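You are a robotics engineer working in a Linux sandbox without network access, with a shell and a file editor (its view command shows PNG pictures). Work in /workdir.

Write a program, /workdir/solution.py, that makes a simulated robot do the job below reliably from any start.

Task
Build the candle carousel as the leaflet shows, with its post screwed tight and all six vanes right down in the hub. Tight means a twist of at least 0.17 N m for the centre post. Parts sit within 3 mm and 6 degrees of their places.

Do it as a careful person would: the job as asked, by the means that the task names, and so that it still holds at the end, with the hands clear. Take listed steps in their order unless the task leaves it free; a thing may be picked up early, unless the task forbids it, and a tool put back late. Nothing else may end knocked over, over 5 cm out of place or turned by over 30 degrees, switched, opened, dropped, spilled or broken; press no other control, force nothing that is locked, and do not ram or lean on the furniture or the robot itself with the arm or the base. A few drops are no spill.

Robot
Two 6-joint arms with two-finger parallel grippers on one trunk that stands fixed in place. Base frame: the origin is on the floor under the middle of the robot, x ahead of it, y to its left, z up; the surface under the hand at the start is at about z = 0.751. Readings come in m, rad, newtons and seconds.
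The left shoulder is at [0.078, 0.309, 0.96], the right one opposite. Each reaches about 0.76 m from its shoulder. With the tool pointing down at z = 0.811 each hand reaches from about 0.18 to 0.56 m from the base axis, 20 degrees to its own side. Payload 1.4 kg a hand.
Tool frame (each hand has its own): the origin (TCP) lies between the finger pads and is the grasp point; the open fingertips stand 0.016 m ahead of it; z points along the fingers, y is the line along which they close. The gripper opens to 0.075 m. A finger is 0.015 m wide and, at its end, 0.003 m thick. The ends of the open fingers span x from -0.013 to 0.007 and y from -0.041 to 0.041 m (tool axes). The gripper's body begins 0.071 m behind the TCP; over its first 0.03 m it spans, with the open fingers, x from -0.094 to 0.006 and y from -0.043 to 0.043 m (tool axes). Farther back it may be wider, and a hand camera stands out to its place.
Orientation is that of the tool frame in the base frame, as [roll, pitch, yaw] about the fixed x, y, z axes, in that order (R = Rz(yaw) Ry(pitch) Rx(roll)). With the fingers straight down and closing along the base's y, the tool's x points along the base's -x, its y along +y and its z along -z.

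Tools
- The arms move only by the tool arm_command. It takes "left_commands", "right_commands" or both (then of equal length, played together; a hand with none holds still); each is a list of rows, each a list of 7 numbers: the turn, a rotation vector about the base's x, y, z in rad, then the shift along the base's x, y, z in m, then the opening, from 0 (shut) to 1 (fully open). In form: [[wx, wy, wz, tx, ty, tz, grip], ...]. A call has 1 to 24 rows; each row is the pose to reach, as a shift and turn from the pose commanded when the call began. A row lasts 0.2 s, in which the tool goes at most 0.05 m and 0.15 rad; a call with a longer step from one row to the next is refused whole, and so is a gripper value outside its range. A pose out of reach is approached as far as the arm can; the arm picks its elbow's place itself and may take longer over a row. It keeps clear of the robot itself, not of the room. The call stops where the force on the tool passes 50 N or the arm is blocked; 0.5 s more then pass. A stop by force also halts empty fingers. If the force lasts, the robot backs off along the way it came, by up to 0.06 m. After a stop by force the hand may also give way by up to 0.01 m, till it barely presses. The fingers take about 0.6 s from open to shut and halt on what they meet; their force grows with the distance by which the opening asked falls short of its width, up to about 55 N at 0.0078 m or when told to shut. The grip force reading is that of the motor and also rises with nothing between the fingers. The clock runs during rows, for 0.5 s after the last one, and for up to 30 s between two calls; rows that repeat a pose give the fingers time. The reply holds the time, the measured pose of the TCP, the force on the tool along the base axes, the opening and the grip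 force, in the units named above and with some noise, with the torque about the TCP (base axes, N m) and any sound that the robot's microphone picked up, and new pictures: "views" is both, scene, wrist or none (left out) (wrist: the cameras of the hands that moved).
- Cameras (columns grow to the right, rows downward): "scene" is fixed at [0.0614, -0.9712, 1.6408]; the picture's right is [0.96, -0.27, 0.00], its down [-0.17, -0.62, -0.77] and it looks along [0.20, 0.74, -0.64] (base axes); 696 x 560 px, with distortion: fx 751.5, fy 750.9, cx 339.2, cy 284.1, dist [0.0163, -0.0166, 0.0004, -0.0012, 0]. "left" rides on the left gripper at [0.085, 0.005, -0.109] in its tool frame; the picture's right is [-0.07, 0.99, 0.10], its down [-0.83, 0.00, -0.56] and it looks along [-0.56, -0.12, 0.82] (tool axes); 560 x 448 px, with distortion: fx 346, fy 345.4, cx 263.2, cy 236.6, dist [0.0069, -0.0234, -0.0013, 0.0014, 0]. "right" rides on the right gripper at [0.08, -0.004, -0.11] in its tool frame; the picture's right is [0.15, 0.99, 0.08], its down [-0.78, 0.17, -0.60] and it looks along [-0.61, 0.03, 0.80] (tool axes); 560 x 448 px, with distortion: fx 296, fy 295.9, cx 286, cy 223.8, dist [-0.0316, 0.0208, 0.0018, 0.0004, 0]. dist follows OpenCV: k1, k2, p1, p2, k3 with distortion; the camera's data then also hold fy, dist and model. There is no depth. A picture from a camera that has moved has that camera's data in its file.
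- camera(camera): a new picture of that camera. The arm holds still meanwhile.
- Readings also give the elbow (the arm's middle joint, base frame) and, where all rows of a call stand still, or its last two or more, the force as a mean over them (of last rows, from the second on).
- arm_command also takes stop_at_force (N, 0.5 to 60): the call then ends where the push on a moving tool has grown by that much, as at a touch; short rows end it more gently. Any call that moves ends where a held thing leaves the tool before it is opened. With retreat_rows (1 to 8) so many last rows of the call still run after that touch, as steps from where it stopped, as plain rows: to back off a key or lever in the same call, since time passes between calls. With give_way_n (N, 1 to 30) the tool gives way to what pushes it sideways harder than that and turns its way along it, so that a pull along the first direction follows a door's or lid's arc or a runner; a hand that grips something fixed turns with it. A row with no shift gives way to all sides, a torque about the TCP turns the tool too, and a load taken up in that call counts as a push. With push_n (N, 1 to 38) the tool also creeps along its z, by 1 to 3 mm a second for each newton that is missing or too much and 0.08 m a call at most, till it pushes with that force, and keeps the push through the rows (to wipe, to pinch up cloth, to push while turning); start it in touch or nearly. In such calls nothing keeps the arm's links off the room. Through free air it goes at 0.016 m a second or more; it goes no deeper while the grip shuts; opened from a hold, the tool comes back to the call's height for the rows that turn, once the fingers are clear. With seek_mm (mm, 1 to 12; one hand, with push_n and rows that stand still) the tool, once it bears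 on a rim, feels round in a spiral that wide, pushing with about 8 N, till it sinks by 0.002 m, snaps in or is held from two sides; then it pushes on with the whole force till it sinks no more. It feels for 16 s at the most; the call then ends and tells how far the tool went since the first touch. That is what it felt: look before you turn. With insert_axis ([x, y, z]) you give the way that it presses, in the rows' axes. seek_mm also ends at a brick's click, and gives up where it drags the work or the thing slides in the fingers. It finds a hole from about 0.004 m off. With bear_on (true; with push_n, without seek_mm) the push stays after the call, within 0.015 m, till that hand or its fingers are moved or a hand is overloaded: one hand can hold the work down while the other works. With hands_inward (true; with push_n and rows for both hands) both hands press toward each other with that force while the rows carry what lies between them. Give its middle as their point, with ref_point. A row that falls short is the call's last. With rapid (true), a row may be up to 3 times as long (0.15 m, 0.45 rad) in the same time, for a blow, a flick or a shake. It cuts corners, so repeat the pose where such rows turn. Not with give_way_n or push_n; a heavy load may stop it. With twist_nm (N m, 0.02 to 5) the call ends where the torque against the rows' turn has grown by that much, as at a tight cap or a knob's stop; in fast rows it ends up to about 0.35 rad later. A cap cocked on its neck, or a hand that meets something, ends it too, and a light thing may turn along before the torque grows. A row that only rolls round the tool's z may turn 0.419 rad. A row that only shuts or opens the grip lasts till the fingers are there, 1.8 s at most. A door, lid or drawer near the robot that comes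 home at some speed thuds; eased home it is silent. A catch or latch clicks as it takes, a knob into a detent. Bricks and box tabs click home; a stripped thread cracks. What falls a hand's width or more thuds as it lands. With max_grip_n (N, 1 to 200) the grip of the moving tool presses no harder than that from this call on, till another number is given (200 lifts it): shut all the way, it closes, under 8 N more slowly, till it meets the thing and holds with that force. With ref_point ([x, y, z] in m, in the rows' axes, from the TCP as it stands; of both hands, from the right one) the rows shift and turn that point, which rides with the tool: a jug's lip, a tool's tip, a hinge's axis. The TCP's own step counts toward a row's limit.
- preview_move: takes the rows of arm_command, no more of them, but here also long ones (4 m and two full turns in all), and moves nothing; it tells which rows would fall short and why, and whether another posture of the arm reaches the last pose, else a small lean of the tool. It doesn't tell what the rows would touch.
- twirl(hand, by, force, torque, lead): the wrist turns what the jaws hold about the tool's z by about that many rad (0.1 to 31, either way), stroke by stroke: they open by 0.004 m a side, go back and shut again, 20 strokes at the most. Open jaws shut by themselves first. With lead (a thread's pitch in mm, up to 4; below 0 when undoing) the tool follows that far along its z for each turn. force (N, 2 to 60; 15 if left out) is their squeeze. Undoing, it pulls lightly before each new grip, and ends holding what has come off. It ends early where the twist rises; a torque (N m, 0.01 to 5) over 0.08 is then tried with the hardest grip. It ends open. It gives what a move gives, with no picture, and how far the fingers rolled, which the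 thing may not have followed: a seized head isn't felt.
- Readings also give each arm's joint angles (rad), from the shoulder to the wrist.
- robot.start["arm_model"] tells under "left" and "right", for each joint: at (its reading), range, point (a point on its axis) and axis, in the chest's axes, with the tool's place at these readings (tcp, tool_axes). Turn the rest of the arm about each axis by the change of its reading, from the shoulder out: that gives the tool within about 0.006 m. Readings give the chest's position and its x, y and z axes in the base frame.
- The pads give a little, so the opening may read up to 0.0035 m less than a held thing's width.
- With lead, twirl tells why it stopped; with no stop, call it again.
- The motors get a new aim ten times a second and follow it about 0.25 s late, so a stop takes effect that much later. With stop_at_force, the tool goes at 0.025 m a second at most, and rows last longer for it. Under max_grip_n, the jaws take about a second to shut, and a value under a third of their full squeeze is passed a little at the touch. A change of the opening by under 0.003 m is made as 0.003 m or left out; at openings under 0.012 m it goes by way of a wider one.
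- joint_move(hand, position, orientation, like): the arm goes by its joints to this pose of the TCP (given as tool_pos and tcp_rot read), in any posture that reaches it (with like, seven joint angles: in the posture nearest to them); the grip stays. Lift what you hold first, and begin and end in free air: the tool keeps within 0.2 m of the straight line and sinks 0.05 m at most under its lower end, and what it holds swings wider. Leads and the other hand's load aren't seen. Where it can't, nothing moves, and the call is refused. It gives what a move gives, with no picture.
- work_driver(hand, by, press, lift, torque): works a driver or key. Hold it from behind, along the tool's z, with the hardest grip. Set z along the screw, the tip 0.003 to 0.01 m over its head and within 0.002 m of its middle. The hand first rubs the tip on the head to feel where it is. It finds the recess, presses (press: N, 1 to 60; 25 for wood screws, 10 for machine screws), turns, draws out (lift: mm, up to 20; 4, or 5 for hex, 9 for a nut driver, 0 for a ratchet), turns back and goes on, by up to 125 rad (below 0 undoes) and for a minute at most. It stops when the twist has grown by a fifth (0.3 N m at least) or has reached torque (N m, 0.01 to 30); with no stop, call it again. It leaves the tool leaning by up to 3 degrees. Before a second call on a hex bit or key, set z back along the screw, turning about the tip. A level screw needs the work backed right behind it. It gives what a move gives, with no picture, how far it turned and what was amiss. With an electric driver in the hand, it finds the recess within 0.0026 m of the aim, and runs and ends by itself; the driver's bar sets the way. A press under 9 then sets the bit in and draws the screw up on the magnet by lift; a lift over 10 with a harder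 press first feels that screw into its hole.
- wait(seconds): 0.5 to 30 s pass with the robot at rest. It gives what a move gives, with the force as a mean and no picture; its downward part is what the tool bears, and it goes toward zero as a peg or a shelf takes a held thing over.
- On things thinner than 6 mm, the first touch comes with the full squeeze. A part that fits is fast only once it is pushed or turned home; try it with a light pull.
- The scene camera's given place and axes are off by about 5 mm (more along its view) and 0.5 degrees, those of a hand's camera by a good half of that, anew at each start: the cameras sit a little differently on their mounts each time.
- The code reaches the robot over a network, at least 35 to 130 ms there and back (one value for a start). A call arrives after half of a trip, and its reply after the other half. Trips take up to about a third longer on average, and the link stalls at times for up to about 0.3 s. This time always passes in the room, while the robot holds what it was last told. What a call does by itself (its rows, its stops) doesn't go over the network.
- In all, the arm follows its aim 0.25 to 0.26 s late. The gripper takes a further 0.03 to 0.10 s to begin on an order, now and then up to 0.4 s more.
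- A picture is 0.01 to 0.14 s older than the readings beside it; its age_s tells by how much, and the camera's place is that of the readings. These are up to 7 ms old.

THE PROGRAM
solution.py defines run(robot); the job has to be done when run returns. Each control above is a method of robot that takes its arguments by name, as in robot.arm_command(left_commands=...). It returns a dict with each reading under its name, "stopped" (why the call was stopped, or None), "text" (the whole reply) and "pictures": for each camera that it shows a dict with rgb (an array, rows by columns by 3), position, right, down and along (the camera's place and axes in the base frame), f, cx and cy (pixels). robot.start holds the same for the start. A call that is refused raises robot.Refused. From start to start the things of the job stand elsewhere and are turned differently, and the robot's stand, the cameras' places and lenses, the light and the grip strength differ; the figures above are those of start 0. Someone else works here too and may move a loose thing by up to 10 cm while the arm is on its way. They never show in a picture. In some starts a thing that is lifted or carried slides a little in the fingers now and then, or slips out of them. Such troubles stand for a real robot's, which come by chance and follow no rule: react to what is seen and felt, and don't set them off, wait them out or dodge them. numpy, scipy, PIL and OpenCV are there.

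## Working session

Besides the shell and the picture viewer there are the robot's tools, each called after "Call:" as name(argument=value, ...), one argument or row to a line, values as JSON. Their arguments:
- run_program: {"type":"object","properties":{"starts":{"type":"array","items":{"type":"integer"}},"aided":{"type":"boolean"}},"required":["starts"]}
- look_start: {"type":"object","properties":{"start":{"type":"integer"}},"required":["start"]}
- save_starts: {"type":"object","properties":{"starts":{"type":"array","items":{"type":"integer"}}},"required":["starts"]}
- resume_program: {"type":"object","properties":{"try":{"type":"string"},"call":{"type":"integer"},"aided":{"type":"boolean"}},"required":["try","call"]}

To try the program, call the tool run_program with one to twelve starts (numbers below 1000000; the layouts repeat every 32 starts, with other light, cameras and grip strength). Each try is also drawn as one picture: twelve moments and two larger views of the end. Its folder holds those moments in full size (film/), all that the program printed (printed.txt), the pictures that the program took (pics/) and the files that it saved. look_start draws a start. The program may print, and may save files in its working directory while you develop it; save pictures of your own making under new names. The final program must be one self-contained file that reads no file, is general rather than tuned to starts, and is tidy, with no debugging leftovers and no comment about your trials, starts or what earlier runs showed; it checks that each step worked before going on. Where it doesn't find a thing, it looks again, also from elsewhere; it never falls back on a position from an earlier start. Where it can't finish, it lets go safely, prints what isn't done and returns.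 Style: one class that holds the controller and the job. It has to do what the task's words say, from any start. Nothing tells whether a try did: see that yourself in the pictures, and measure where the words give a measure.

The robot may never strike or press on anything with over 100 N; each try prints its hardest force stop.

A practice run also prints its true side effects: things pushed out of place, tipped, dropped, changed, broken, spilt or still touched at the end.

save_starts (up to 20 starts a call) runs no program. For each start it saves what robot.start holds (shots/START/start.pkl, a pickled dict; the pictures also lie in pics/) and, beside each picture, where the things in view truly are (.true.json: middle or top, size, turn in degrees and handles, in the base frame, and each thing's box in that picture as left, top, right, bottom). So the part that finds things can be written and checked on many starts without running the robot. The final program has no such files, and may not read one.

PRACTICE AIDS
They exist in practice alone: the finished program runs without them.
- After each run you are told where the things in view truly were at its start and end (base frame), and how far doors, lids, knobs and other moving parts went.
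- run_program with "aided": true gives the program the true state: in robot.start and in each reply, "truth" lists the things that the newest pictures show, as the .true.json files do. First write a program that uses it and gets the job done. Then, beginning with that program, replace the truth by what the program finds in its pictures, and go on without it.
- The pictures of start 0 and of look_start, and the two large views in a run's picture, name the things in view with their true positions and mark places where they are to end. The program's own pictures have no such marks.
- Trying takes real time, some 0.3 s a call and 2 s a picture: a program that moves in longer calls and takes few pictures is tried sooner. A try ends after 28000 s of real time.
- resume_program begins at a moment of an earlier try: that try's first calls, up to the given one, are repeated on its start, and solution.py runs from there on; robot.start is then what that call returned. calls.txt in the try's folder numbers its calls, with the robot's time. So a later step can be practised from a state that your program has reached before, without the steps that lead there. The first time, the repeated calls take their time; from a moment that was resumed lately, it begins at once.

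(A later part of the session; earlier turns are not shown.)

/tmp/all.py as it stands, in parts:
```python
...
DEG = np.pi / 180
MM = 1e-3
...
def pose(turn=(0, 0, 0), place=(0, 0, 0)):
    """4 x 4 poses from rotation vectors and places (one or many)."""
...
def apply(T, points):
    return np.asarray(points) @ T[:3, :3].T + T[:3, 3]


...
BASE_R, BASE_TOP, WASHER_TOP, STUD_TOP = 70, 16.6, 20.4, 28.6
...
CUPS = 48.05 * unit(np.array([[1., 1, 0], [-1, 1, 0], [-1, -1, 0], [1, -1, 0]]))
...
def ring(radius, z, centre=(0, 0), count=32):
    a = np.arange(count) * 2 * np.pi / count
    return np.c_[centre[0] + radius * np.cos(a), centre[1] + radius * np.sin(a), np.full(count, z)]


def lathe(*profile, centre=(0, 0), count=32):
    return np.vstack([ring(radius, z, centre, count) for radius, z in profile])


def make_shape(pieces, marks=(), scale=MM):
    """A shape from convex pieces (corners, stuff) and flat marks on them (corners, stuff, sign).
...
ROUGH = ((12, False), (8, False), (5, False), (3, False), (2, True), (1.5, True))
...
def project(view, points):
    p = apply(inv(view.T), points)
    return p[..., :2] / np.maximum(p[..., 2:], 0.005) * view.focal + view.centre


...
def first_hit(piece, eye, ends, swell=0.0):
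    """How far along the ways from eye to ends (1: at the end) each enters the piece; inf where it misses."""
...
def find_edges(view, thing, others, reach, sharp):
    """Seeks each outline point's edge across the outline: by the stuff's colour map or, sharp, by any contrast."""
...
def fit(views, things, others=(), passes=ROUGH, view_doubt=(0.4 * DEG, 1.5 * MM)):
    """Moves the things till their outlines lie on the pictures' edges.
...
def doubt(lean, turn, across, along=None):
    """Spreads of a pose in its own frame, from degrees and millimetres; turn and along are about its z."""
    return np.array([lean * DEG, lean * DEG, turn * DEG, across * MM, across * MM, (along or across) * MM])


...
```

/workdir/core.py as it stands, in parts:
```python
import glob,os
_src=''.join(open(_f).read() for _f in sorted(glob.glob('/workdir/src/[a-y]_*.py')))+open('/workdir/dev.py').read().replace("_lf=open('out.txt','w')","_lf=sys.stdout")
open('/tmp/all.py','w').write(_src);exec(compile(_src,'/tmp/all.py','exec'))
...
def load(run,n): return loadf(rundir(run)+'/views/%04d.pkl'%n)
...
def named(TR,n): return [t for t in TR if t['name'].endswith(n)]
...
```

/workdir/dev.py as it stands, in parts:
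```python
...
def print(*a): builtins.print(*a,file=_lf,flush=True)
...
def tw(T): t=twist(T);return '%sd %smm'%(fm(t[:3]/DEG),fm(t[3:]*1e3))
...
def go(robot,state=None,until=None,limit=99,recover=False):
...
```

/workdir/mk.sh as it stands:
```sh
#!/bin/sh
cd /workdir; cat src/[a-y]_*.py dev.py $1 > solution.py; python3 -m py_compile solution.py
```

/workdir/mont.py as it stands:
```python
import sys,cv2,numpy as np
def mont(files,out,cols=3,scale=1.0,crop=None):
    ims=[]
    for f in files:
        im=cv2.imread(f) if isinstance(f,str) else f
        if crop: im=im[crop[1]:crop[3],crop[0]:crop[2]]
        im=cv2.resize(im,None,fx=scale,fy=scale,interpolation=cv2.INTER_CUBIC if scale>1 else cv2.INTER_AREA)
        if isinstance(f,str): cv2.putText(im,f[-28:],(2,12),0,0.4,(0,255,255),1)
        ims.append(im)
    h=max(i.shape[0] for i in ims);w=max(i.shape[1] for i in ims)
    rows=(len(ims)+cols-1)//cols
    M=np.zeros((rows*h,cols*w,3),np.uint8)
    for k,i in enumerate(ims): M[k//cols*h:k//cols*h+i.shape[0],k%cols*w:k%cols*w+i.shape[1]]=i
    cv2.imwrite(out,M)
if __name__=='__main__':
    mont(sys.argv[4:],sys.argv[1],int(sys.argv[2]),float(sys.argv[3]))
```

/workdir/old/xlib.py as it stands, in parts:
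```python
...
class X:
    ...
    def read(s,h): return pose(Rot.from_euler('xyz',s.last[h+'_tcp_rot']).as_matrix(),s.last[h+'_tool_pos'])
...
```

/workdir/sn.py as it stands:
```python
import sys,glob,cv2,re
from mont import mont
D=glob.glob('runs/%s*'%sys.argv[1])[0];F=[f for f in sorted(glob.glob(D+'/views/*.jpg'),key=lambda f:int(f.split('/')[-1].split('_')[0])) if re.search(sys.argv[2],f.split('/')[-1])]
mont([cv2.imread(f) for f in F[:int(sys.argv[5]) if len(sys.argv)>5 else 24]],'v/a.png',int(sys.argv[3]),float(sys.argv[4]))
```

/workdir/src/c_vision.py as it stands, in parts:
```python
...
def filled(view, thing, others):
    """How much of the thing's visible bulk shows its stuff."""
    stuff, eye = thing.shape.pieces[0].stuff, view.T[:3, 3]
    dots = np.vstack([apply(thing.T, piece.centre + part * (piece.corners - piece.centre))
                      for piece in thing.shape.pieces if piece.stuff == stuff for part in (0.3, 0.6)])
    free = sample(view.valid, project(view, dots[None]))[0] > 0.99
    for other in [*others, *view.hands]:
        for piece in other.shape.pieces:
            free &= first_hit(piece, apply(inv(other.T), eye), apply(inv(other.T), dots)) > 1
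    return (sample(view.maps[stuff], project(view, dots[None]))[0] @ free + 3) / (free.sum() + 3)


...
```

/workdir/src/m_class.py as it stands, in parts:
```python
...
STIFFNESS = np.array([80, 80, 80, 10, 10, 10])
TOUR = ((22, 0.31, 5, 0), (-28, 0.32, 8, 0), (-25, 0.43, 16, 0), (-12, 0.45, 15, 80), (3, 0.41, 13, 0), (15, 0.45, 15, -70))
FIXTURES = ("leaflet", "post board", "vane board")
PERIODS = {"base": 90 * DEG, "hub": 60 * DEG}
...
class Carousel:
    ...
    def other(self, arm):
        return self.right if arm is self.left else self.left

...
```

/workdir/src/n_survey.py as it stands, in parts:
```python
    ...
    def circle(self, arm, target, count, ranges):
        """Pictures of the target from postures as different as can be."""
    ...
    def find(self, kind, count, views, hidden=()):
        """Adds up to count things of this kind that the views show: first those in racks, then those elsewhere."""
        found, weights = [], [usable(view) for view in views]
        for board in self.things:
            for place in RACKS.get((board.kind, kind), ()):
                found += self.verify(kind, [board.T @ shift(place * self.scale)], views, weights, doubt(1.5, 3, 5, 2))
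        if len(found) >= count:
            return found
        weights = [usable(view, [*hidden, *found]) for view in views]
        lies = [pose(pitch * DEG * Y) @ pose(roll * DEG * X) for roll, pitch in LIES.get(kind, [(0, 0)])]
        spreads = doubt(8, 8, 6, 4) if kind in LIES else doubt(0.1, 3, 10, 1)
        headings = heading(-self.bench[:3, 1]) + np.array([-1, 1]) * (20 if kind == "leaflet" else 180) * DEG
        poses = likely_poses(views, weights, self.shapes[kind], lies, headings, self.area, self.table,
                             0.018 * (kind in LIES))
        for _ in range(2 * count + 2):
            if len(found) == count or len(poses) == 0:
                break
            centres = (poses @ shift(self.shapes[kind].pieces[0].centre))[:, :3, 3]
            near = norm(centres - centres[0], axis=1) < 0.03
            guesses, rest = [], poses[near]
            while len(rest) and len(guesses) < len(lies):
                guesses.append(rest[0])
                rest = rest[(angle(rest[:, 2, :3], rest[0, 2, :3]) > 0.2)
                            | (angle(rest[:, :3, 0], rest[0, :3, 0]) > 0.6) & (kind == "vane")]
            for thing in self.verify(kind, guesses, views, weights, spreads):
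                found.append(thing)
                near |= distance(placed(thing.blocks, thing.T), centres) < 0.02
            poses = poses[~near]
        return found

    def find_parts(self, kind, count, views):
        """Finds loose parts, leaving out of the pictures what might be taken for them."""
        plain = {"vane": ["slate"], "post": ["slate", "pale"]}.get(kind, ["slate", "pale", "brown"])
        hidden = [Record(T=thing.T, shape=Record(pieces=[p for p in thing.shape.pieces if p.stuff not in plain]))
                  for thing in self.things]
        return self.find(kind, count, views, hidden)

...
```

View /workdir/v/a.png

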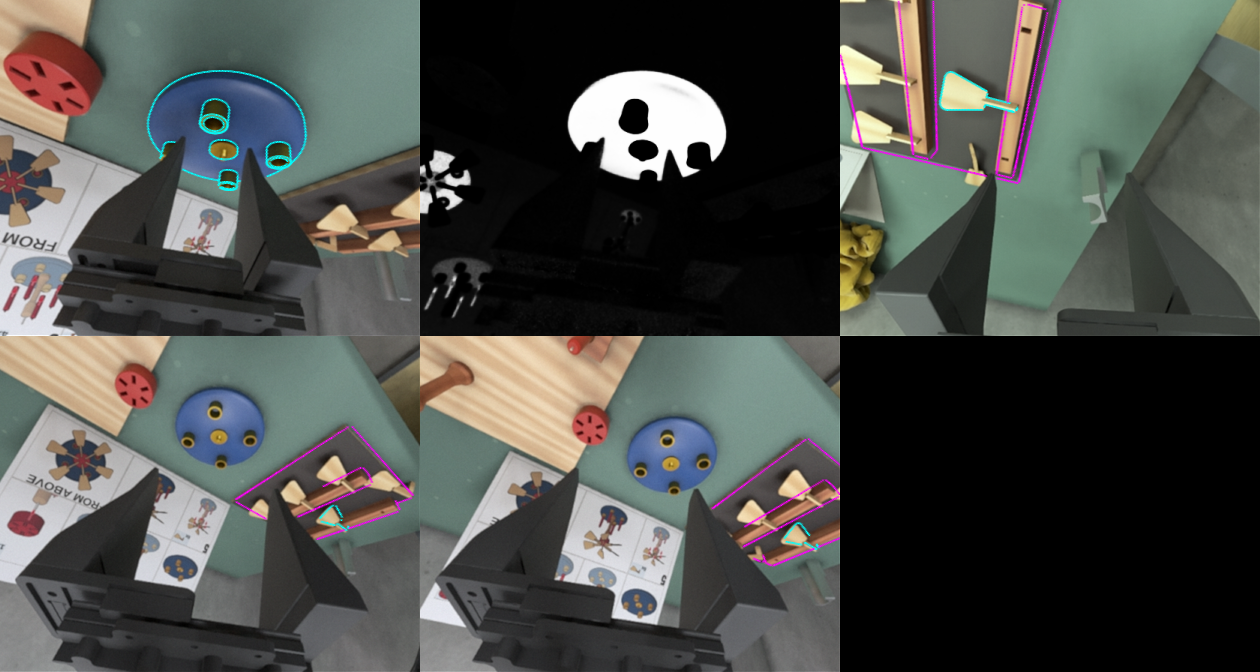

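```bash
cd /workdir && cat > ed.py <<'E'
import glob
def sub(a,b,n=1):
    F=[f for f in sorted(glob.glob('/workdir/src/*.py'))+['/workdir/dev.py'] if a in open(f).read()]
    assert len(F)==1,(F,a)
    s=open(F[0]).read();assert n!=1 or s.count(a)==1,(s.count(a),a);open(F[0],'w').write(s.replace(a,b))
def redef(name,new,cls=True):
    import re
    ind='    ' if cls else ''
    for f in sorted(glob.glob('/workdir/src/*.py')):
        s=open(f).read();m=re.search(r'^(%s@staticmethod\n)?%sdef %s\(.*?\n(?=\n*(%s\S|\S|\Z))'%(ind,ind,name,ind),s,re.S|re.M)
        if m:open(f,'w').write(s[:m.start()]+new.strip('\n')+'\n'+s[m.end():] if new else s[:m.start()]+s[m.end():].lstrip('\n'));return
    raise KeyError(name)
E
python3 - <<'E'
import sys;sys.path.insert(0,'/workdir')
from ed import *
sub('''    for other in [*others, *view.hands]:
        for piece in other.shape.pieces:
            free &= first_hit(piece, apply(inv(other.T), eye), apply(inv(other.T), dots)) > 1
''','''    for other in [thing, *others, *view.hands]:
        for piece in other.shape.pieces:
            if other is not thing or piece.stuff != stuff:
                free &= first_hit(piece, apply(inv(other.T), eye), apply(inv(other.T), dots), 1 * MM) > 1
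''')
sub('''        for _ in range(2 * count + 2):
            if len(found) == count or len(poses) == 0:
                break
''','''        racked = len(found)
        for _ in range(2 * (count - racked) + 3):
            if racked + sum(thing.match > 0.85 for thing in found[racked:]) == count or len(poses) == 0:
                break
''')
sub('''            poses = poses[~near]
        return found
''','''            poses = poses[~near]
        for thing in sorted(found[racked:], key=lambda thing: -thing.support)[count - racked:]:
            self.things.remove(thing)
''')
sub('''        if len(found) >= count:
            return found
''','''        if len(found) >= count:
            return
''')
sub("        return self.find(kind, count, views, hidden)","        self.find(kind, count, views, hidden)")
E
cat > x1.py <<'E'
def run(robot):
    go(robot,'024_start0/state_49.pkl',until=lambda s,n,*a:len(s.fitted['candle'])>0,limit=1)
E
./mk.sh x1.py
cat > lg <<'E'
#!/bin/sh
# lg RUN [from-line] : log of a run
for d in /workdir/runs/${1:-$(ls /workdir/runs | tail -1 | cut -c1-3)}*; do echo "== $(basename $d)"; tail -n +${2:-1} $d/out.txt | cut -c1-200; done
E
chmod +x lg
```

```text
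(no output)
```

Call:
resume_program(
  try="024_start0",
  call=49,
  aided=true,
)

```text
start 0: the program ran to its end; ended at 246 s after 85 calls; force stops 0; side effects: none; picture: runs/025_start0/film.png
truly, at the start (base frame, m): carousel base middle [0.431, -0.03, 0.769], turned -178.0 degrees; thin red candle middle [0.345, -0.229, 0.808], turned 84.0 degrees; thin red candle middle [0.347, -0.281, 0.808], turned -5.0 degrees; thin red candle middle [0.349, -0.332, 0.808], turned -32.0 degrees; thin red candle middle [0.351, -0.384, 0.808], turned 1.0 degrees; vane hub middle [0.448, -0.176, 0.776], turned 145.0 degrees; wooden vane middle [0.27, 0.297, 0.764], turned -68.0 degrees; wooden vane middle [0.405, 0.321, 0.785], turned -86.0 degrees; wooden vane middle [0.542, 0.326, 0.764], turned 5.0 degrees; wooden vane middle [0.327, 0.183, 0.785], turned -86.0 degrees; wooden vane middle [0.415, 0.189, 0.785], turned -86.0 degrees; wooden vane middle [0.502, 0.196, 0.785], turned -86.0 degrees; centre post middle [0.493, -0.36, 0.844], turned -51.0 degrees; vane board middle [0.41, 0.253, 0.768], turned -86.0 degrees; carousel post board middle [0.435, -0.303, 0.766], turned -88.0 degrees; black bag middle [0.079, 0.782, 0.95], its own corners [[-0.045, 0.581, 0.949], [0.218, 0.592, 0.952], [0.202, 0.991, 0.949], [-0.061, 0.98, 0.949]], 100% lying open
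truly, at the end (base frame, m): carousel base middle [0.366, -0.02, 0.769], turned -178.0 degrees; thin red candle middle [0.345, -0.229, 0.808], turned 84.0 degrees; thin red candle middle [0.347, -0.281, 0.808], turned -5.0 degrees; thin red candle middle [0.349, -0.332, 0.808], turned -32.0 degrees; thin red candle middle [0.351, -0.384, 0.808], turned 1.0 degrees; vane hub middle [0.448, -0.176, 0.776], turned 145.0 degrees; wooden vane middle [0.27, 0.297, 0.764], turned -68.0 degrees; wooden vane middle [0.405, 0.321, 0.785], turned -86.0 degrees; wooden vane middle [0.542, 0.326, 0.764], turned 5.0 degrees; wooden vane middle [0.327, 0.183, 0.785], turned -86.0 degrees; wooden vane middle [0.415, 0.189, 0.785], turned -86.0 degrees; wooden vane middle [0.502, 0.196, 0.785], turned -86.0 degrees; centre post middle [0.488, -0.288, 0.844], turned -39.0 degrees; carousel post board middle [0.435, -0.303, 0.766], turned -88.0 degrees; carousel leaflet middle [0.686, -0.064, 0.884], turned -87.0 degrees; vane board middle [0.41, 0.253, 0.768], turned -86.0 degrees
```

```bash
cd /workdir && ./lg
```

```text
== 025_start0
#49 t83 CHECKPOINT place_stand 
#51 t87  locate base (-0.4 -0.2 0.3)d (-0.1 -5.1 2.5)mm m0.82 err(2 11 -3) tilt 0/0
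#53 t89  locate base (-0.1 0.1 -0.1)d (0.8 -1.7 0.2)mm m0.75 err(3 9 -3) tilt 0/0
#55 t94 grasp right base cost 1.4 final w22 lean 23 slack 0.70 lag(0.1 0.5 0.6) F(0 -1 0) w40.0
#60 t107  locate base (0.2 -0.0 0.2)d (4.4 0.4 0.1)mm m0.86 err(2 10 -3) tilt 0/0
#61 t110 CHECKPOINT tune_arms 
#93 t167 cal (1.088451298816707, 14, 14) scale 1.108 [1.121] err(0 11 -1) tilt 0/0
#119 t206 map 15 missing {'vane': 1} edge 0.22 base (0.364 -0.006 0.749) 0.91
      vane (0.31 0.20 0.79) 0.55 err(-12 13 -4) tilt 1/2 dyaw 1
      vane (0.40 0.21 0.79) 0.70 err(-13 18 -3) tilt 3/2 dyaw 2
      vane (0.53 0.35 0.76) 0.98 err(-13 22 -5) tilt 37/37 dyaw 2
#119 t206 CHECKPOINT install post
#121 t217  locate post (0.1 0.4 0.9)d (1.0 -2.2 -2.0)mm m0.96 err(6 14 1) tilt 1/0
#123 t220  locate post (-0.1 0.2 0.7)d (-0.4 -0.7 -0.3)mm m0.98 err(6 15 1) tilt 1/0
#128 t235 grasp right post cost 1.8 final w23 lean 30 slack 0.65 lag(-0.4 -0.1 -0.4) F(-0 0 -0) w40.9
#132 t243  held (1.1 -0.1 -0.6)d (-0.0 2.1 -0.4)mm m0.96 lag(-0.7 1.7 -4.5) F(1 -1 -1) w23.5
#132 t243 seat 0 cost 0.6
  !#133 arm_command stopped in row 6 (right hand): the held thing left the tool; the commanded pose is now the measured one
Setback: stopped in row 6 (right hand): the held thing left the tool; the commanded pose is now the measured one.
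#134 t246    at install > start_part > travel > play > send
#134 t246 CHECKPOINT setback
#134 t246 END real 150 cpu 17 {'post': 0, 'candle': 0, 'hub': 0, 'vane': 0}
```

```bash
cd /workdir && python3 - <<'E'
import sys;sys.path.insert(0,'/workdir')
from ed import *
sub('''TOUR = ((22, 0.31, 5, 0), (-28, 0.32, 8, 0), (-25, 0.43, 16, 0), (-12, 0.45, 15, 80), (3, 0.41, 13, 0), (15, 0.45, 15, -70))
''','''# Where a hand looks from: the arm's outward swing, its reach, the tool's lean and its turn.
TOUR = ((22, 0.31, 5, 0), (-18, 0.29, 0, 75), (-28, 0.32, 8, 0), (-25, 0.43, 16, 0),
        (-12, 0.45, 15, 80), (3, 0.41, 13, 0), (15, 0.45, 15, -70), (15, 0.29, 0, -80))
''')
E
cat > x1.py <<'E'
def run(robot):
    go(robot,'025_start0/state_134.pkl',until=lambda s,n,*a:len(s.fitted['candle'])>0,limit=1,recover=True)
E
./mk.sh x1.py
```

```text
(no output)
```

Call:
resume_program(
  try="025_start0",
  call=134,
  aided=true,
)

```text
start 0: the program ran to its end; ended at 984 s after 499 calls; force stops 0; side effects: carousel candle is still touched; picture: runs/026_start0/film.png
truly, at the start (base frame, m): carousel base middle [0.431, -0.03, 0.769], turned -178.0 degrees; thin red candle middle [0.345, -0.229, 0.808], turned 84.0 degrees; thin red candle middle [0.347, -0.281, 0.808], turned -5.0 degrees; thin red candle middle [0.349, -0.332, 0.808], turned -32.0 degrees; thin red candle middle [0.351, -0.384, 0.808], turned 1.0 degrees; vane hub middle [0.448, -0.176, 0.776], turned 145.0 degrees; wooden vane middle [0.27, 0.297, 0.764], turned -68.0 degrees; wooden vane middle [0.405, 0.321, 0.785], turned -86.0 degrees; wooden vane middle [0.542, 0.326, 0.764], turned 5.0 degrees; wooden vane middle [0.327, 0.183, 0.785], turned -86.0 degrees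; wooden vane middle [0.415, 0.189, 0.785], turned -86.0 degrees; wooden vane middle [0.502, 0.196, 0.785], turned -86.0 degrees; centre post middle [0.493, -0.36, 0.844], turned -51.0 degrees; vane board middle [0.41, 0.253, 0.768], turned -86.0 degrees; carousel post board middle [0.435, -0.303, 0.766], turned -88.0 degrees; black bag middle [0.079, 0.782, 0.95], its own corners [[-0.045, 0.581, 0.949], [0.218, 0.592, 0.952], [0.202, 0.991, 0.949], [-0.061, 0.98, 0.949]], 100% lying open
truly, at the end (base frame, m): carousel base middle [0.358, -0.022, 0.769], turned 163.0 degrees; thin red candle middle [0.385, -0.07, 0.85], turned -135.0 degrees; thin red candle middle [0.347, -0.281, 0.808], turned -5.0 degrees; thin red candle middle [0.349, -0.332, 0.808], turned -32.0 degrees; thin red candle middle [0.351, -0.384, 0.808], turned 1.0 degrees; vane hub middle [0.448, -0.176, 0.776], turned 145.0 degrees; wooden vane middle [0.27, 0.297, 0.764], turned -68.0 degrees; wooden vane middle [0.405, 0.321, 0.785], turned -86.0 degrees; wooden vane middle [0.542, 0.326, 0.764], turned 5.0 degrees; wooden vane middle [0.327, 0.183, 0.785], turned -86.0 degrees; wooden vane middle [0.415, 0.189, 0.785], turned -86.0 degrees; wooden vane middle [0.502, 0.196, 0.785], turned -86.0 degrees; centre post middle [0.358, -0.022, 0.856], turned -120.0 degrees; carousel leaflet middle [0.686, -0.064, 0.884], turned -87.0 degrees; carousel post board middle [0.435, -0.303, 0.766], turned -88.0 degrees; vane board middle [0.41, 0.253, 0.768], turned -86.0 degrees
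```

```bash
cd /workdir && ./lg
```

```text
== 026_start0
#152 t273 CHECKPOINT install post
#152 t273 seat 0 cost 0.6
#155 t281  held (-0.8 1.0 0.9)d (0.4 -1.8 -1.3)mm m0.80 lag(0.7 -2.0 2.6) F(0 0 0) w23.2
#156 t281  locate base (-0.2 -0.4 0.8)d (2.8 -1.5 1.8)mm m0.95 err(1 13 -1) tilt 0/0
#158 t281   meas post h20.7 (-2.0 -3.8) (-2.5 0.6) m0.66 0.90 lag(0.7 -2.0 2.6) F(0 0 0) w23.2 B(366 -20) -178 0 P17
#164 t302   meas post h15.8 (-1.0 -1.6) (0.7 0.5) m0.60 0.90 lag(-0.3 0.1 -0.0) F(1 -1 -1) w23.2 B(366 -20) -178 0 P17
#170 t322   meas post h11.6 (0.2 0.5) (0.5 0.4) m0.59 0.91 lag(0.7 -0.5 -0.5) F(-1 -0 -0) w23.2 B(366 -20) -178 0 P17
#173 t328   meas post h4.4 (0.8 0.2) (-0.9 -0.3) m0.60 0.91 lag(0.3 -0.1 1.5) F(-1 0 0) w23.2 B(366 -20) -178 0 P17
#180 t344  locate post (-1.1 0.9 0.1)d (2.7 4.7 5.9)mm m0.87 err(-0 7 5) tilt 1/0
#182 t346  locate post (-0.3 -0.1 1.3)d (-0.6 0.5 -0.1)mm m0.88 err(1 6 5) tilt 1/0
#184 t348  locate post (-0.1 0.0 2.6)d (-0.5 -0.1 -1.2)mm m0.82 err(1 6 3) tilt 1/0
#189 t363 grasp right post cost 9.6 relay w23 lean 23 slack 0.56 lag(0.5 0.0 0.7) F(-0 0 -1) w42.3
#192 t367   meas post h5.3 (0.8 0.9) (-0.6 -0.9) m0.70 0.90 lag(0.4 0.1 0.7) F(-1 -0 -0) w42.3 B(367 -21) 180 0 P-43
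#197 t377  locate base (-0.0 0.2 -4.8)d (2.7 -3.3 -0.0)mm m0.92 err(2 11 -1) tilt 0/0
#199 t377   meas post h4.3 (-0.0 0.3) (0.0 -0.5) m0.71 0.90 lag(1.2 0.2 0.4) F(0 1 1) w41.4 B(369 -23) 175 0 P-123
#224 t414 tighten (0.10 0.01 0.02 0.04 0.03 0.01 0.02 0.04 0.01 -0.00 0.06 0.03 0.02 0.07 0.05 0.04 -0.00 0.07 0.07 0.04)
#226 t416  locate base (-0.1 0.2 0.1)d (-0.3 -0.0 -0.2)mm m0.91 err(1 11 -2) tilt 0/0
#228 t416   meas post h4.1 (-0.0 0.3) (0.0 -0.5) m0.67 0.90 lag(2.2 0.5 1.7) F(0 -0 0) w41.4 B(369 -23) 175 0 P158
#256 t460 tighten (0.01 0.04 0.01 0.03 0.02 0.05 0.05 0.05 0.01 0.01 -0.01 0.02 0.05 0.03 0.02 0.01 0.03 0.00 0.04 0.02)
#258 t462  locate base (-0.1 -0.0 0.1)d (-0.3 0.5 -0.0)mm m0.93 err(1 11 -1) tilt 0/0
#260 t462   meas post h3.8 (-0.1 0.4) (0.2 -0.6) m0.73 0.90 lag(3.8 2.6 6.4) F(0 -0 -1) w41.4 B(369 -23) 175 0 P78
#287 t504 tighten (0.03 0.02 0.02 0.03 0.06 0.01 0.02 -0.00 0.05 0.06 0.02 0.04 0.02 0.02 0.01 0.05 -0.01 0.02 0.03 -0.00)
#289 t505  locate base (-0.0 0.1 -0.1)d (-0.7 -0.5 0.1)mm m0.93 err(1 11 -1) tilt 0/0
#291 t505   meas post h3.7 (-0.1 0.3) (0.2 -0.6) m0.72 0.90 lag(3.5 2.4 6.2) F(-1 0 0) w41.7 B(368 -23) 175 0 P-2
#318 t547 tighten (0.00 0.07 -0.00 0.01 0.02 -0.00 0.00 0.02 0.04 0.02 0.05 0.05 0.00 0.03 0.02 0.05 0.03 0.05 0.01 0.07)
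#320 t549  locate base (-0.1 0.1 0.1)d (-1.3 0.1 -0.1)mm m0.92 err(1 11 -1) tilt 0/0
#322 t549   meas post h3.5 (-0.1 0.3) (0.2 -0.6) m0.70 0.90 lag(3.8 3.0 7.0) F(-1 -0 -1) w41.4 B(367 -23) 175 0 P-82
#348 t588 tighten (0.05 0.07 0.05 0.04 0.03 0.03 0.06 0.01 0.04 0.03 0.01 0.03 0.03 0.02 -0.00 0.03 -0.02 0.01 0.07 0.03)
#350 t590  locate base (-0.0 0.0 -0.1)d (-0.4 -0.2 -0.0)mm m0.91 err(2 12 -1) tilt 0/0
#352 t590   meas post h2.7 (-0.1 0.1) (0.2 -0.3) m0.76 0.90 lag(3.1 2.1 4.7) F(-1 -0 0) w41.7 B(366 -24) 175 0 P-161
#377 t626 tighten (0.04 0.02 0.05 0.05 0.06 0.02 0.06 0.03 -0.00 0.06 0.03 0.02 -0.00 0.02 0.04 0.08 0.05 0.04 0.02 -0.01)
#379 t628  locate base (-0.0 0.1 0.1)d (-0.5 0.5 0.1)mm m0.92 err(1 13 -1) tilt 0/0
#381 t628   meas post h2.8 (-0.1 0.3) (0.2 -0.5) m0.74 0.90 lag(4.4 4.0 7.8) F(0 -0 -0) w41.2 B(366 -24) 175 0 P119
#406 t664 tighten (0.04 0.00 0.01 0.04 0.06 0.04 0.03 0.02 0.06 0.01 0.03 0.05 0.01 0.01 0.01 0.02 0.02 0.01 0.01 0.04)
#408 t666  locate base (-0.1 0.1 -0.2)d (-0.8 -0.1 -0.2)mm m0.93 err(1 11 -2) tilt 0/0
#410 t666   meas post h2.4 (-0.1 0.0) (0.2 -0.3) m0.71 0.91 lag(2.9 1.8 6.4) F(0 0 0) w41.7 B(365 -23) 175 0 P39
#435 t703 tighten (0.03 0.03 0.04 0.06 -0.00 0.01 0.05 0.03 0.03 0.04 0.04 0.03 0.04 0.03 0.02 0.05 0.01 0.04 0.03 0.03)
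#437 t704  locate base (0.0 0.1 -0.1)d (-0.9 0.1 0.1)mm m0.90 err(2 12 -1) tilt 0/0
#439 t704   meas post h1.1 (0.0 -0.1) (0.1 -0.2) m0.77 0.89 lag(0.1 -0.9 0.6) F(-1 -0 -1) w41.4 B(364 -23) 175 0 P-41
#464 t741 tighten (0.01 0.05 0.05 -0.00 0.00 0.02 0.02 0.01 -0.00 0.04 0.02 0.01 0.01 0.04 0.04 -0.01 0.05 0.02 0.00 0.03)
#466 t742  locate base (-0.0 -0.0 -0.1)d (0.2 -0.4 -0.0)mm m0.89 err(2 11 -1) tilt 0/0
#468 t742   meas post h0.8 (0.1 -0.0) (0.1 -0.2) m0.78 0.90 lag(0.5 -1.3 -0.3) F(-1 -0 0) w41.7 B(364 -23) 175 0 P-121
#493 t779 tighten (0.05 0.02 0.03 0.05 0.02 0.03 0.00 0.04 0.01 0.06 -0.00 0.03 0.02 0.01 -0.01 -0.02 0.03 0.02 0.04 0.03)
#495 t781  locate base (-0.0 0.0 0.1)d (-0.8 -0.0 -0.1)mm m0.90 err(2 11 -1) tilt 0/0
#497 t781   meas post h0.6 (0.0 -0.1) (0.1 -0.1) m0.73 0.90 lag(2.2 1.1 2.6) F(-0 1 1) w41.7 B(363 -23) 175 0 P159
#523 t820 tighten (0.05 0.02 0.03 0.01 0.04 -0.02 0.04 0.07 0.02 0.08 0.04 0.07 0.03 0.02 0.01 0.05 -0.01 0.05 0.01 0.05)
#525 t822  locate base (-0.0 0.0 -0.0)d (0.1 0.3 -0.1)mm m0.91 err(2 11 -2) tilt 0/0
#527 t822   meas post h0.4 (-0.0 -0.2) (0.1 -0.1) m0.72 0.90 lag(2.1 0.6 3.8) F(1 0 0) w41.4 B(363 -23) 175 0 P80
#553 t860 tighten (0.06 -0.01 0.02 0.02 0.01 0.01 0.02 0.04 0.05 -0.03 0.06 0.03 0.02 0.02 -0.00 0.04 0.02 0.01 0.05 0.02)
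#555 t862  locate base (-0.0 0.0 0.0)d (-1.2 0.0 -0.1)mm m0.91 err(1 11 -2) tilt 0/0
#557 t862   meas post h0.1 (0.0 -0.2) (0.1 -0.1) m0.75 0.90 lag(2.8 1.6 2.7) F(0 0 -0) w41.7 B(363 -23) 175 0 P0
#585 t907 tighten (0.07 0.05 0.03 0.03 0.00 0.00 0.05 0.04 -0.00 0.06 0.02 0.02 -0.02 0.01 0.03 0.04 0.02 0.06 0.02 0.04)
#587 t908  locate base (-0.1 0.1 -0.1)d (-0.7 -0.3 0.1)mm m0.92 err(1 11 -1) tilt 0/0
#589 t908   meas post h0.2 (0.0 0.1) (0.1 -0.3) m0.72 0.89 lag(4.4 2.8 6.8) F(-0 -0 0) w41.2 B(362 -23) 175 0 P-80
#606 t937 tighten (0.06 0.05 0.09 0.09 0.16 0.14 0.17 0.33 0.39 0.43 0.46)
#608 t938  locate base (0.0 -0.2 -11.3)d (-3.4 1.4 -0.1)mm m0.93 err(2 12 -1) tilt 0/0
#610 t938   meas post h-0.4 (0.0 -0.3) (-0.1 -0.0) m0.64 0.91 lag(1.8 2.7 5.6) F(-0 1 -0) w41.7 B(358 -22) 163 0 P-120
#613 t942   meas post h0.2 (-0.8 -0.2) (0.3 -0.0) m0.67 0.87 lag(-1.0 0.8 -2.7) F(-1 -1 -0) w41.7 B(358 -22) 163 0 P-120
#615 t950 CHECKPOINT install candle
#617 t953  locate candle (-0.0 1.5 0.3)d (4.0 3.6 0.3)mm m1.00 err(11 5 -4) tilt 1/0
#619 t955  locate candle (-0.0 -0.1 -0.3)d (-0.2 -1.1 0.8)mm m0.98 err(10 5 -3) tilt 1/0
#622 t964 grasp right candle cost 1.7 final w13 lean 45 slack 0.66 lag(0.7 -0.1 -0.3) F(-0 0 0) w31.6
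#626 t972  held (0.5 -2.1 -0.2)d (-0.0 -0.5 -1.5)mm m0.89 lag(-1.5 1.2 -2.8) F(0 0 -0) w12.6
#626 t972 seat 3 cost 0.6
#630 t983  held (5.5 -4.3 0.6)d (-2.5 -1.6 2.7)mm m0.88 lag(0.1 0.6 3.0) F(-0 -1 0) w12.6
#631 t983  locate base (-0.4 -0.1 179.5)d (1.3 -1.5 -0.4)mm m0.87 err(2 11 -2) tilt 0/0
#633 t983   meas candle h37.9 (46.2 97.0) (1.9 2.3) m0.72 0.82 lag(0.1 0.6 3.0) F(-0 -1 0) w12.6 B(358 -22) 163 0
Setback: the right arm can't reach where it has to go.
#633 t983    at install > start_part > settle > follow
#633 t983 CHECKPOINT setback
#633 t983 END real 744 cpu 15 {'post': 1, 'candle': 0, 'hub': 0, 'vane': 0}
```

```bash
cd /workdir && python3 sn.py 026 '0169|0170|0409|0410|0438|0439|0630|0626' 4 0.85
```

```text
(no output)
```

View /workdir/v/a.png

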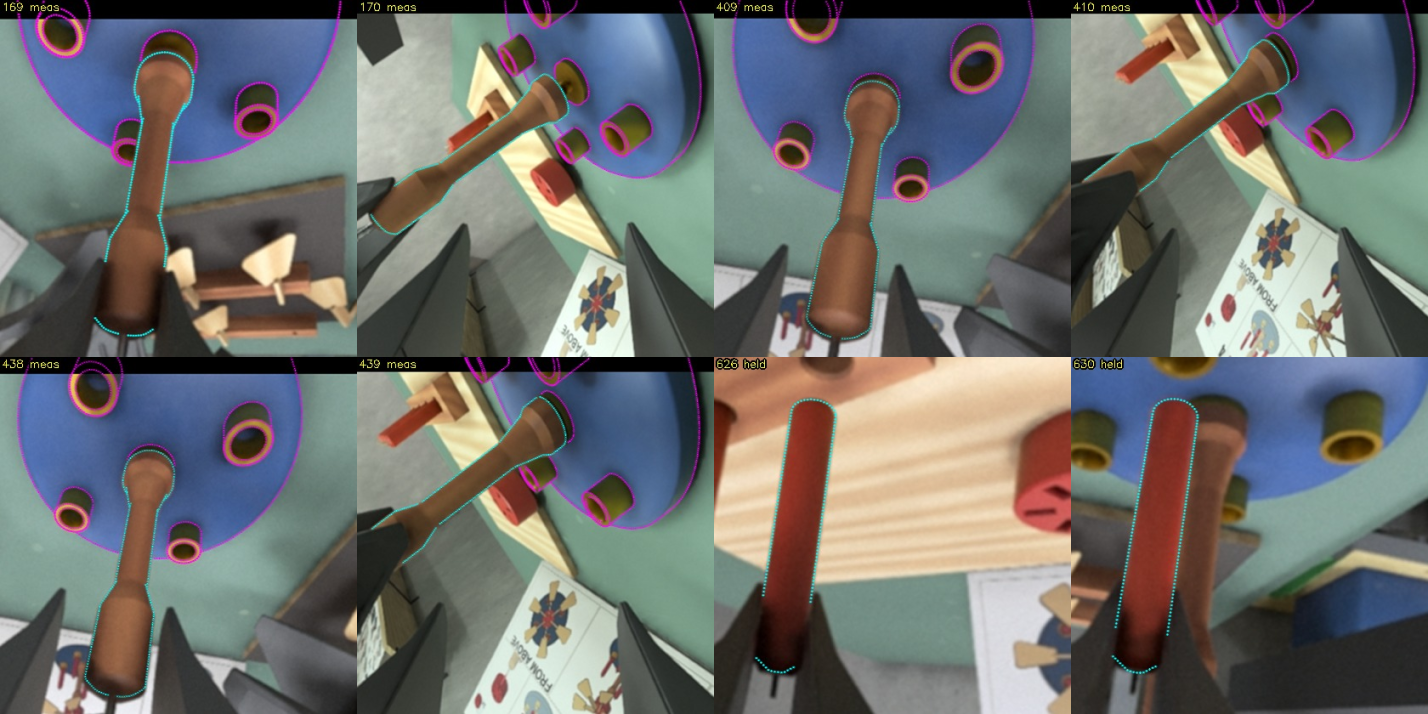

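```bash
cd /workdir && cat > /tmp/t.py <<'E'
import sys;sys.path.insert(0,'/workdir')
from core import *
I=[]
for a,b in((169,170),(409,410)):
    V=[load('026',a),load('026',b)];T=V[1].things;p=[t for t in T if t.kind=='post'][0];B=T[0];p.doubt=doubt(6,.1,4);B.doubt=doubt(.5,10,6,4)
    W=fit(V,[p,B],[],ROUGH[:1]+ROUGH,(0.6*DEG,3*MM));print(tw(inv(V[1].T)@W[1].T))
    for v in W:
        e=find_edges(v,p,[B],1.5,True);uv=project(v,apply(p.T,e.points));m=((e.pixels-uv)*e.normals).sum(1);print(v.n,len(m),(abs(m)<1).mean().round(2),(e.weight>.2).mean().round(2),(e.weight==0).mean().round(2),np.median(m).round(2),v.white)
        lo=uv.min(0)-12;k=400/(uv.max(0)+12-lo).max();im=cv2.warpAffine((v.rgb[...,::-1]*(0.6+.9*v.maps['brown'][...,None])).clip(0,255).astype(np.uint8),np.array([[k,0,-lo[0]*k],[0,k,-lo[1]*k]]),(400 if v is W[1] else 200,400),flags=cv2.INTER_CUBIC)
        for u,mi,w in zip((uv-lo)*k,m,e.weight):cv2.circle(im,tuple(u.astype(int)),1,(0,255,0) if abs(mi)<1 and w>.2 else (0,0,255) if mi>=1 else (255,0,0) if mi<=-1 else (0,255,255),-1)
        I.append(im)
cv2.imwrite('v/a.png',np.hstack(I))
E
export OMP_NUM_THREADS=1; python3 /tmp/t.py
```

```text
(0.2 0.8 -0.1)d (-1.9 2.9 -0.4)mm
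169 224 0.51 0.54 0.46 0.94 [1.017 1.003 0.98 ]
170 266 0.71 0.79 0.17 0.42 [0.986 1.055 0.959]
(-0.0 0.6 -0.1)d (-0.5 2.1 0.6)mm
409 254 0.65 0.75 0.25 0.58 [1.017 1.003 0.98 ]
410 250 0.82 0.86 0.13 0.42 [0.986 1.055 0.959]
```

View /workdir/v/a.png

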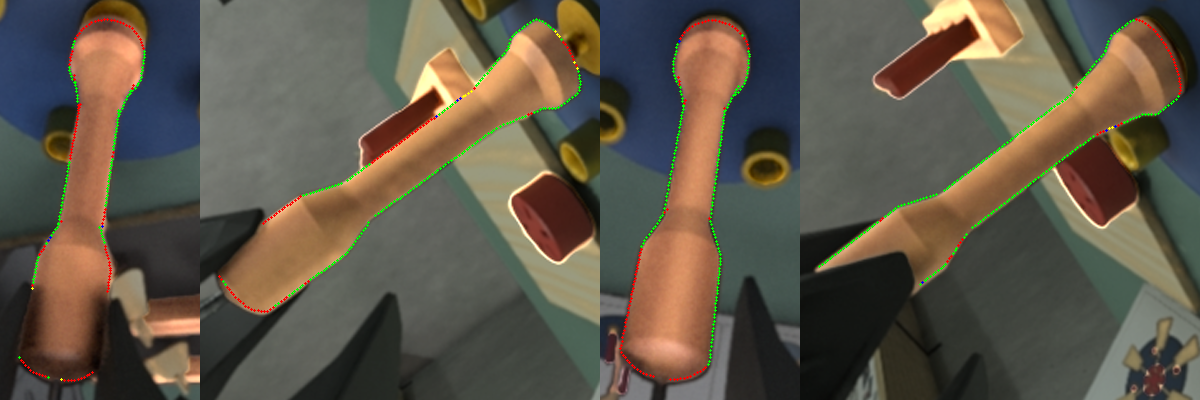

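```bash
cd /workdir && cat > bundle.py <<'E'
from core import *
def sd(v,S,T,px,own=None):
    out=np.full((len(S.pieces+S.marks),len(px)),99.)
    for k,it in enumerate(S.pieces+S.marks):
        if it.stuff and(own is None or (own==k).any()):h=ConvexHull(project(v,apply(T,it.corners))).equations;out[k]=(px@h[:,:2].T+h[:,2]).max(1)
    return out if own is None else out[own,np.arange(len(px))]
def bundle(make,names,p0,cases,prior=2.,its=4):
    """make(p)->dict kind->shape; cases: (views,things,others)"""
    p=np.array(p0,float);n=len(p)
    for it in range(its):
        S=make(p);SS=[make(p+.05*e) for e in np.eye(n)];H=np.eye(n)/prior**2;g=(p0-p)/prior**2;M=[]
        for V,T,O in cases:
            for t in T:t.shape=S[t.kind];t.doubt=doubt(5,5 if t.kind not in('post','candle') else .1,5)
            V[:]=fit(V,T,O,(ROUGH[:-2] if it==0 else ())+((3,True),(3,True)),(.6*DEG,5*MM));m=6*(len(T)+len(V)-1);A=np.zeros((n+m,n+m));b=np.zeros(n+m);M.append([t.match for t in T])
            A[n:,n:]=np.diag(np.concatenate([t.doubt for t in T]+[np.repeat([.6*DEG,5*MM],3)]*(len(V)-1))**-2.)
            for i,t in enumerate(T):
                for j,v in enumerate(V):
                    e=find_edges(v,t,[o for o in T+O if o is not t],3,True)
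                    if not len(e.points):continue
                    px=project(v,apply(t.T,e.points));r=((e.pixels-px)*e.normals).sum(1);own=abs(sd(v,t.shape,t.T,px)).argmin(0);d0=sd(v,t.shape,t.T,px,own);J=np.zeros((len(r),n+m))
                    for k in range(n):J[:,k]=(d0-sd(v,SS[k][t.kind],t.T,px,own))/.05
                    for k in range(6):
                        D=pose(*(1e-5*np.eye(6)[k]).reshape(2,3));J[:,n+6*i+k]=(d0-sd(v,t.shape,t.T@D,px,own))/1e-5
                        if j:J[:,n+6*(len(T)+j-1)+k]=(d0-sd(v,t.shape,v.T@inv(D)@inv(v.T)@t.T,px,own))/1e-5
                    w=e.weight/(.5+r**2)/3;A+=J.T@(J*w[:,None]);b+=J.T@(w*r)
            K=A[:n,n:]@inv(A[n:,n:]);H+=A[:n,:n]-K@A[n:,:n];g+=b[:n]-K@b[n:]
        p=p+np.linalg.solve(H,g);print('match',np.mean([m[0] for m in M]).round(2),np.mean([m[-1] for m in M]).round(2))
    print(' '.join('%s %.2f>%.2f(%.2f)'%x for x in zip(names.split(),p0,p,np.sqrt(np.diag(inv(H))))));return p
E
cat > /tmp/t.py <<'E'
import sys;sys.path.insert(0,'/workdir')
from bundle import *
cases=[]
for a in(157,169,172,198,227,351,409,467,556,609,612):
    V=[load('026',a),load('026',a+1)];T=V[1].things;cases.append((V,[[t for t in T if t.kind=='post'][0],T[0]],[]))
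def make(p):
    fr,fh,r1,z1,r2,z2,r3,z3,r4,z4,top,ch,rt,d0,d1,dr,d2,wr,wt,cr,ct,cb,cd=p;C=CUPS/48.05*cd;k=1.121e-3
    post=[(lathe((fr,0),(fr,fh),(r1,z1)),'brown'),(lathe((r1,z1),(r2,z2)),'brown'),(lathe((r2,z2),(r3,z3)),'brown'),(lathe((r3,z3),(r4,z4),(r4,top-ch),(rt,top)),'brown')]
    cups=[(lathe((cr,BASE_TOP),(cr,ct),centre=c),'brass') for c in C];rims=[(ring(r,ct,c),'brass',s) for c in C for r,s in((cr,1),(cb,-1))]
    return dict(post=make_shape(post,(),k),base=make_shape([(lathe((70,d0),(70,d1),(dr,d2),count=72),'blue'),(lathe((wr,BASE_TOP),(wr,wt)),'brass')]+cups,rims,k))
bundle(make,'fr fh r1 z1 r2 z2 r3 z3 r4 z4 top ch rt d0 d1 dr d2 wr wt cr ct cb cd',[12.65,7,10.4,10.5,6.6,26.6,6.5,74.3,10.5,86.4,118,2.3,8,2.9,11.8,65,16.3,12.75,20.4,9.75,31,7.15,48.05],cases)
for V,(p,B),_ in cases:
    u,b=named(V[0].truth,'centre post')[0],named(V[0].truth,'base')[0];print(V[0].n,tw(inv(B.T)@p.T)[-22:],u['foot_top_z'],b['foot_top_z'],u['size'],b['size'])
E
export OMP_NUM_THREADS=1; time python3 /tmp/t.py
```

```text
match 0.68 0.87
match 0.87 0.87
match 0.88 0.87
match 0.89 0.87
fr 12.65>12.92(0.03) fh 7.00>7.82(0.19) r1 10.40>10.49(0.12) z1 10.50>11.31(0.40) r2 6.60>6.84(0.03) z2 26.60>27.70(0.34) r3 6.50>6.72(0.03) z3 74.30>75.64(0.21) r4 10.50>10.98(0.02) z4 86.40>88.19(0.19) top 118.00>120.90(0.18) ch 2.30>2.99(0.18) rt 8.00>6.89(0.31) d0 2.90>2.97(0.07) d1 11.80>11.90(0.09) dr 65.00>64.95(0.41) d2 16.30>16.28(0.19) wr 12.75>12.83(0.04) wt 20.40>20.08(0.15) cr 9.75>9.67(0.01) ct 31.00>31.28(0.04) cb 7.15>7.20(0.03) cd 48.05>48.03(0.03)
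157 .3)d (-2.6 2.7 43.4)mm [0.794, 0.958] [0.751, 0.786] [0.029, 0.029, 0.163] [0.157, 0.157, 0.035]
169 .8)d (0.2 -1.6 34.0)mm [0.785, 0.949] [0.751, 0.786] [0.029, 0.029, 0.163] [0.157, 0.157, 0.035]
172 9)d (-0.2 -0.1 26.9)mm [0.778, 0.941] [0.751, 0.786] [0.029, 0.029, 0.163] [0.157, 0.157, 0.035]
198 .0)d (0.1 -0.1 26.3)mm [0.778, 0.941] [0.751, 0.786] [0.029, 0.029, 0.163] [0.157, 0.157, 0.035]
227 0.0)d (0.2 0.0 26.0)mm [0.778, 0.941] [0.751, 0.786] [0.029, 0.029, 0.163] [0.157, 0.157, 0.035]
351 0.0)d (0.1 0.0 24.9)mm [0.776, 0.939] [0.751, 0.786] [0.029, 0.029, 0.163] [0.157, 0.157, 0.035]
409 0.0)d (0.0 0.0 24.4)mm [0.776, 0.939] [0.751, 0.786] [0.029, 0.029, 0.163] [0.157, 0.157, 0.035]
467 .0)d (0.1 -0.1 23.9)mm [0.775, 0.938] [0.751, 0.786] [0.029, 0.029, 0.163] [0.157, 0.157, 0.035]
556 .0)d (0.0 -0.0 23.0)mm [0.774, 0.937] [0.751, 0.786] [0.029, 0.029, 0.163] [0.157, 0.157, 0.035]
609 0)d (-0.1 -0.0 22.6)mm [0.774, 0.937] [0.751, 0.786] [0.029, 0.029, 0.163] [0.157, 0.157, 0.035]
612 .1)d (0.0 -0.0 22.7)mm [0.774, 0.937] [0.751, 0.786] [0.029, 0.029, 0.163] [0.157, 0.157, 0.035]
real	0m13.057s
user	0m12.233s
sys	0m0.503s
```

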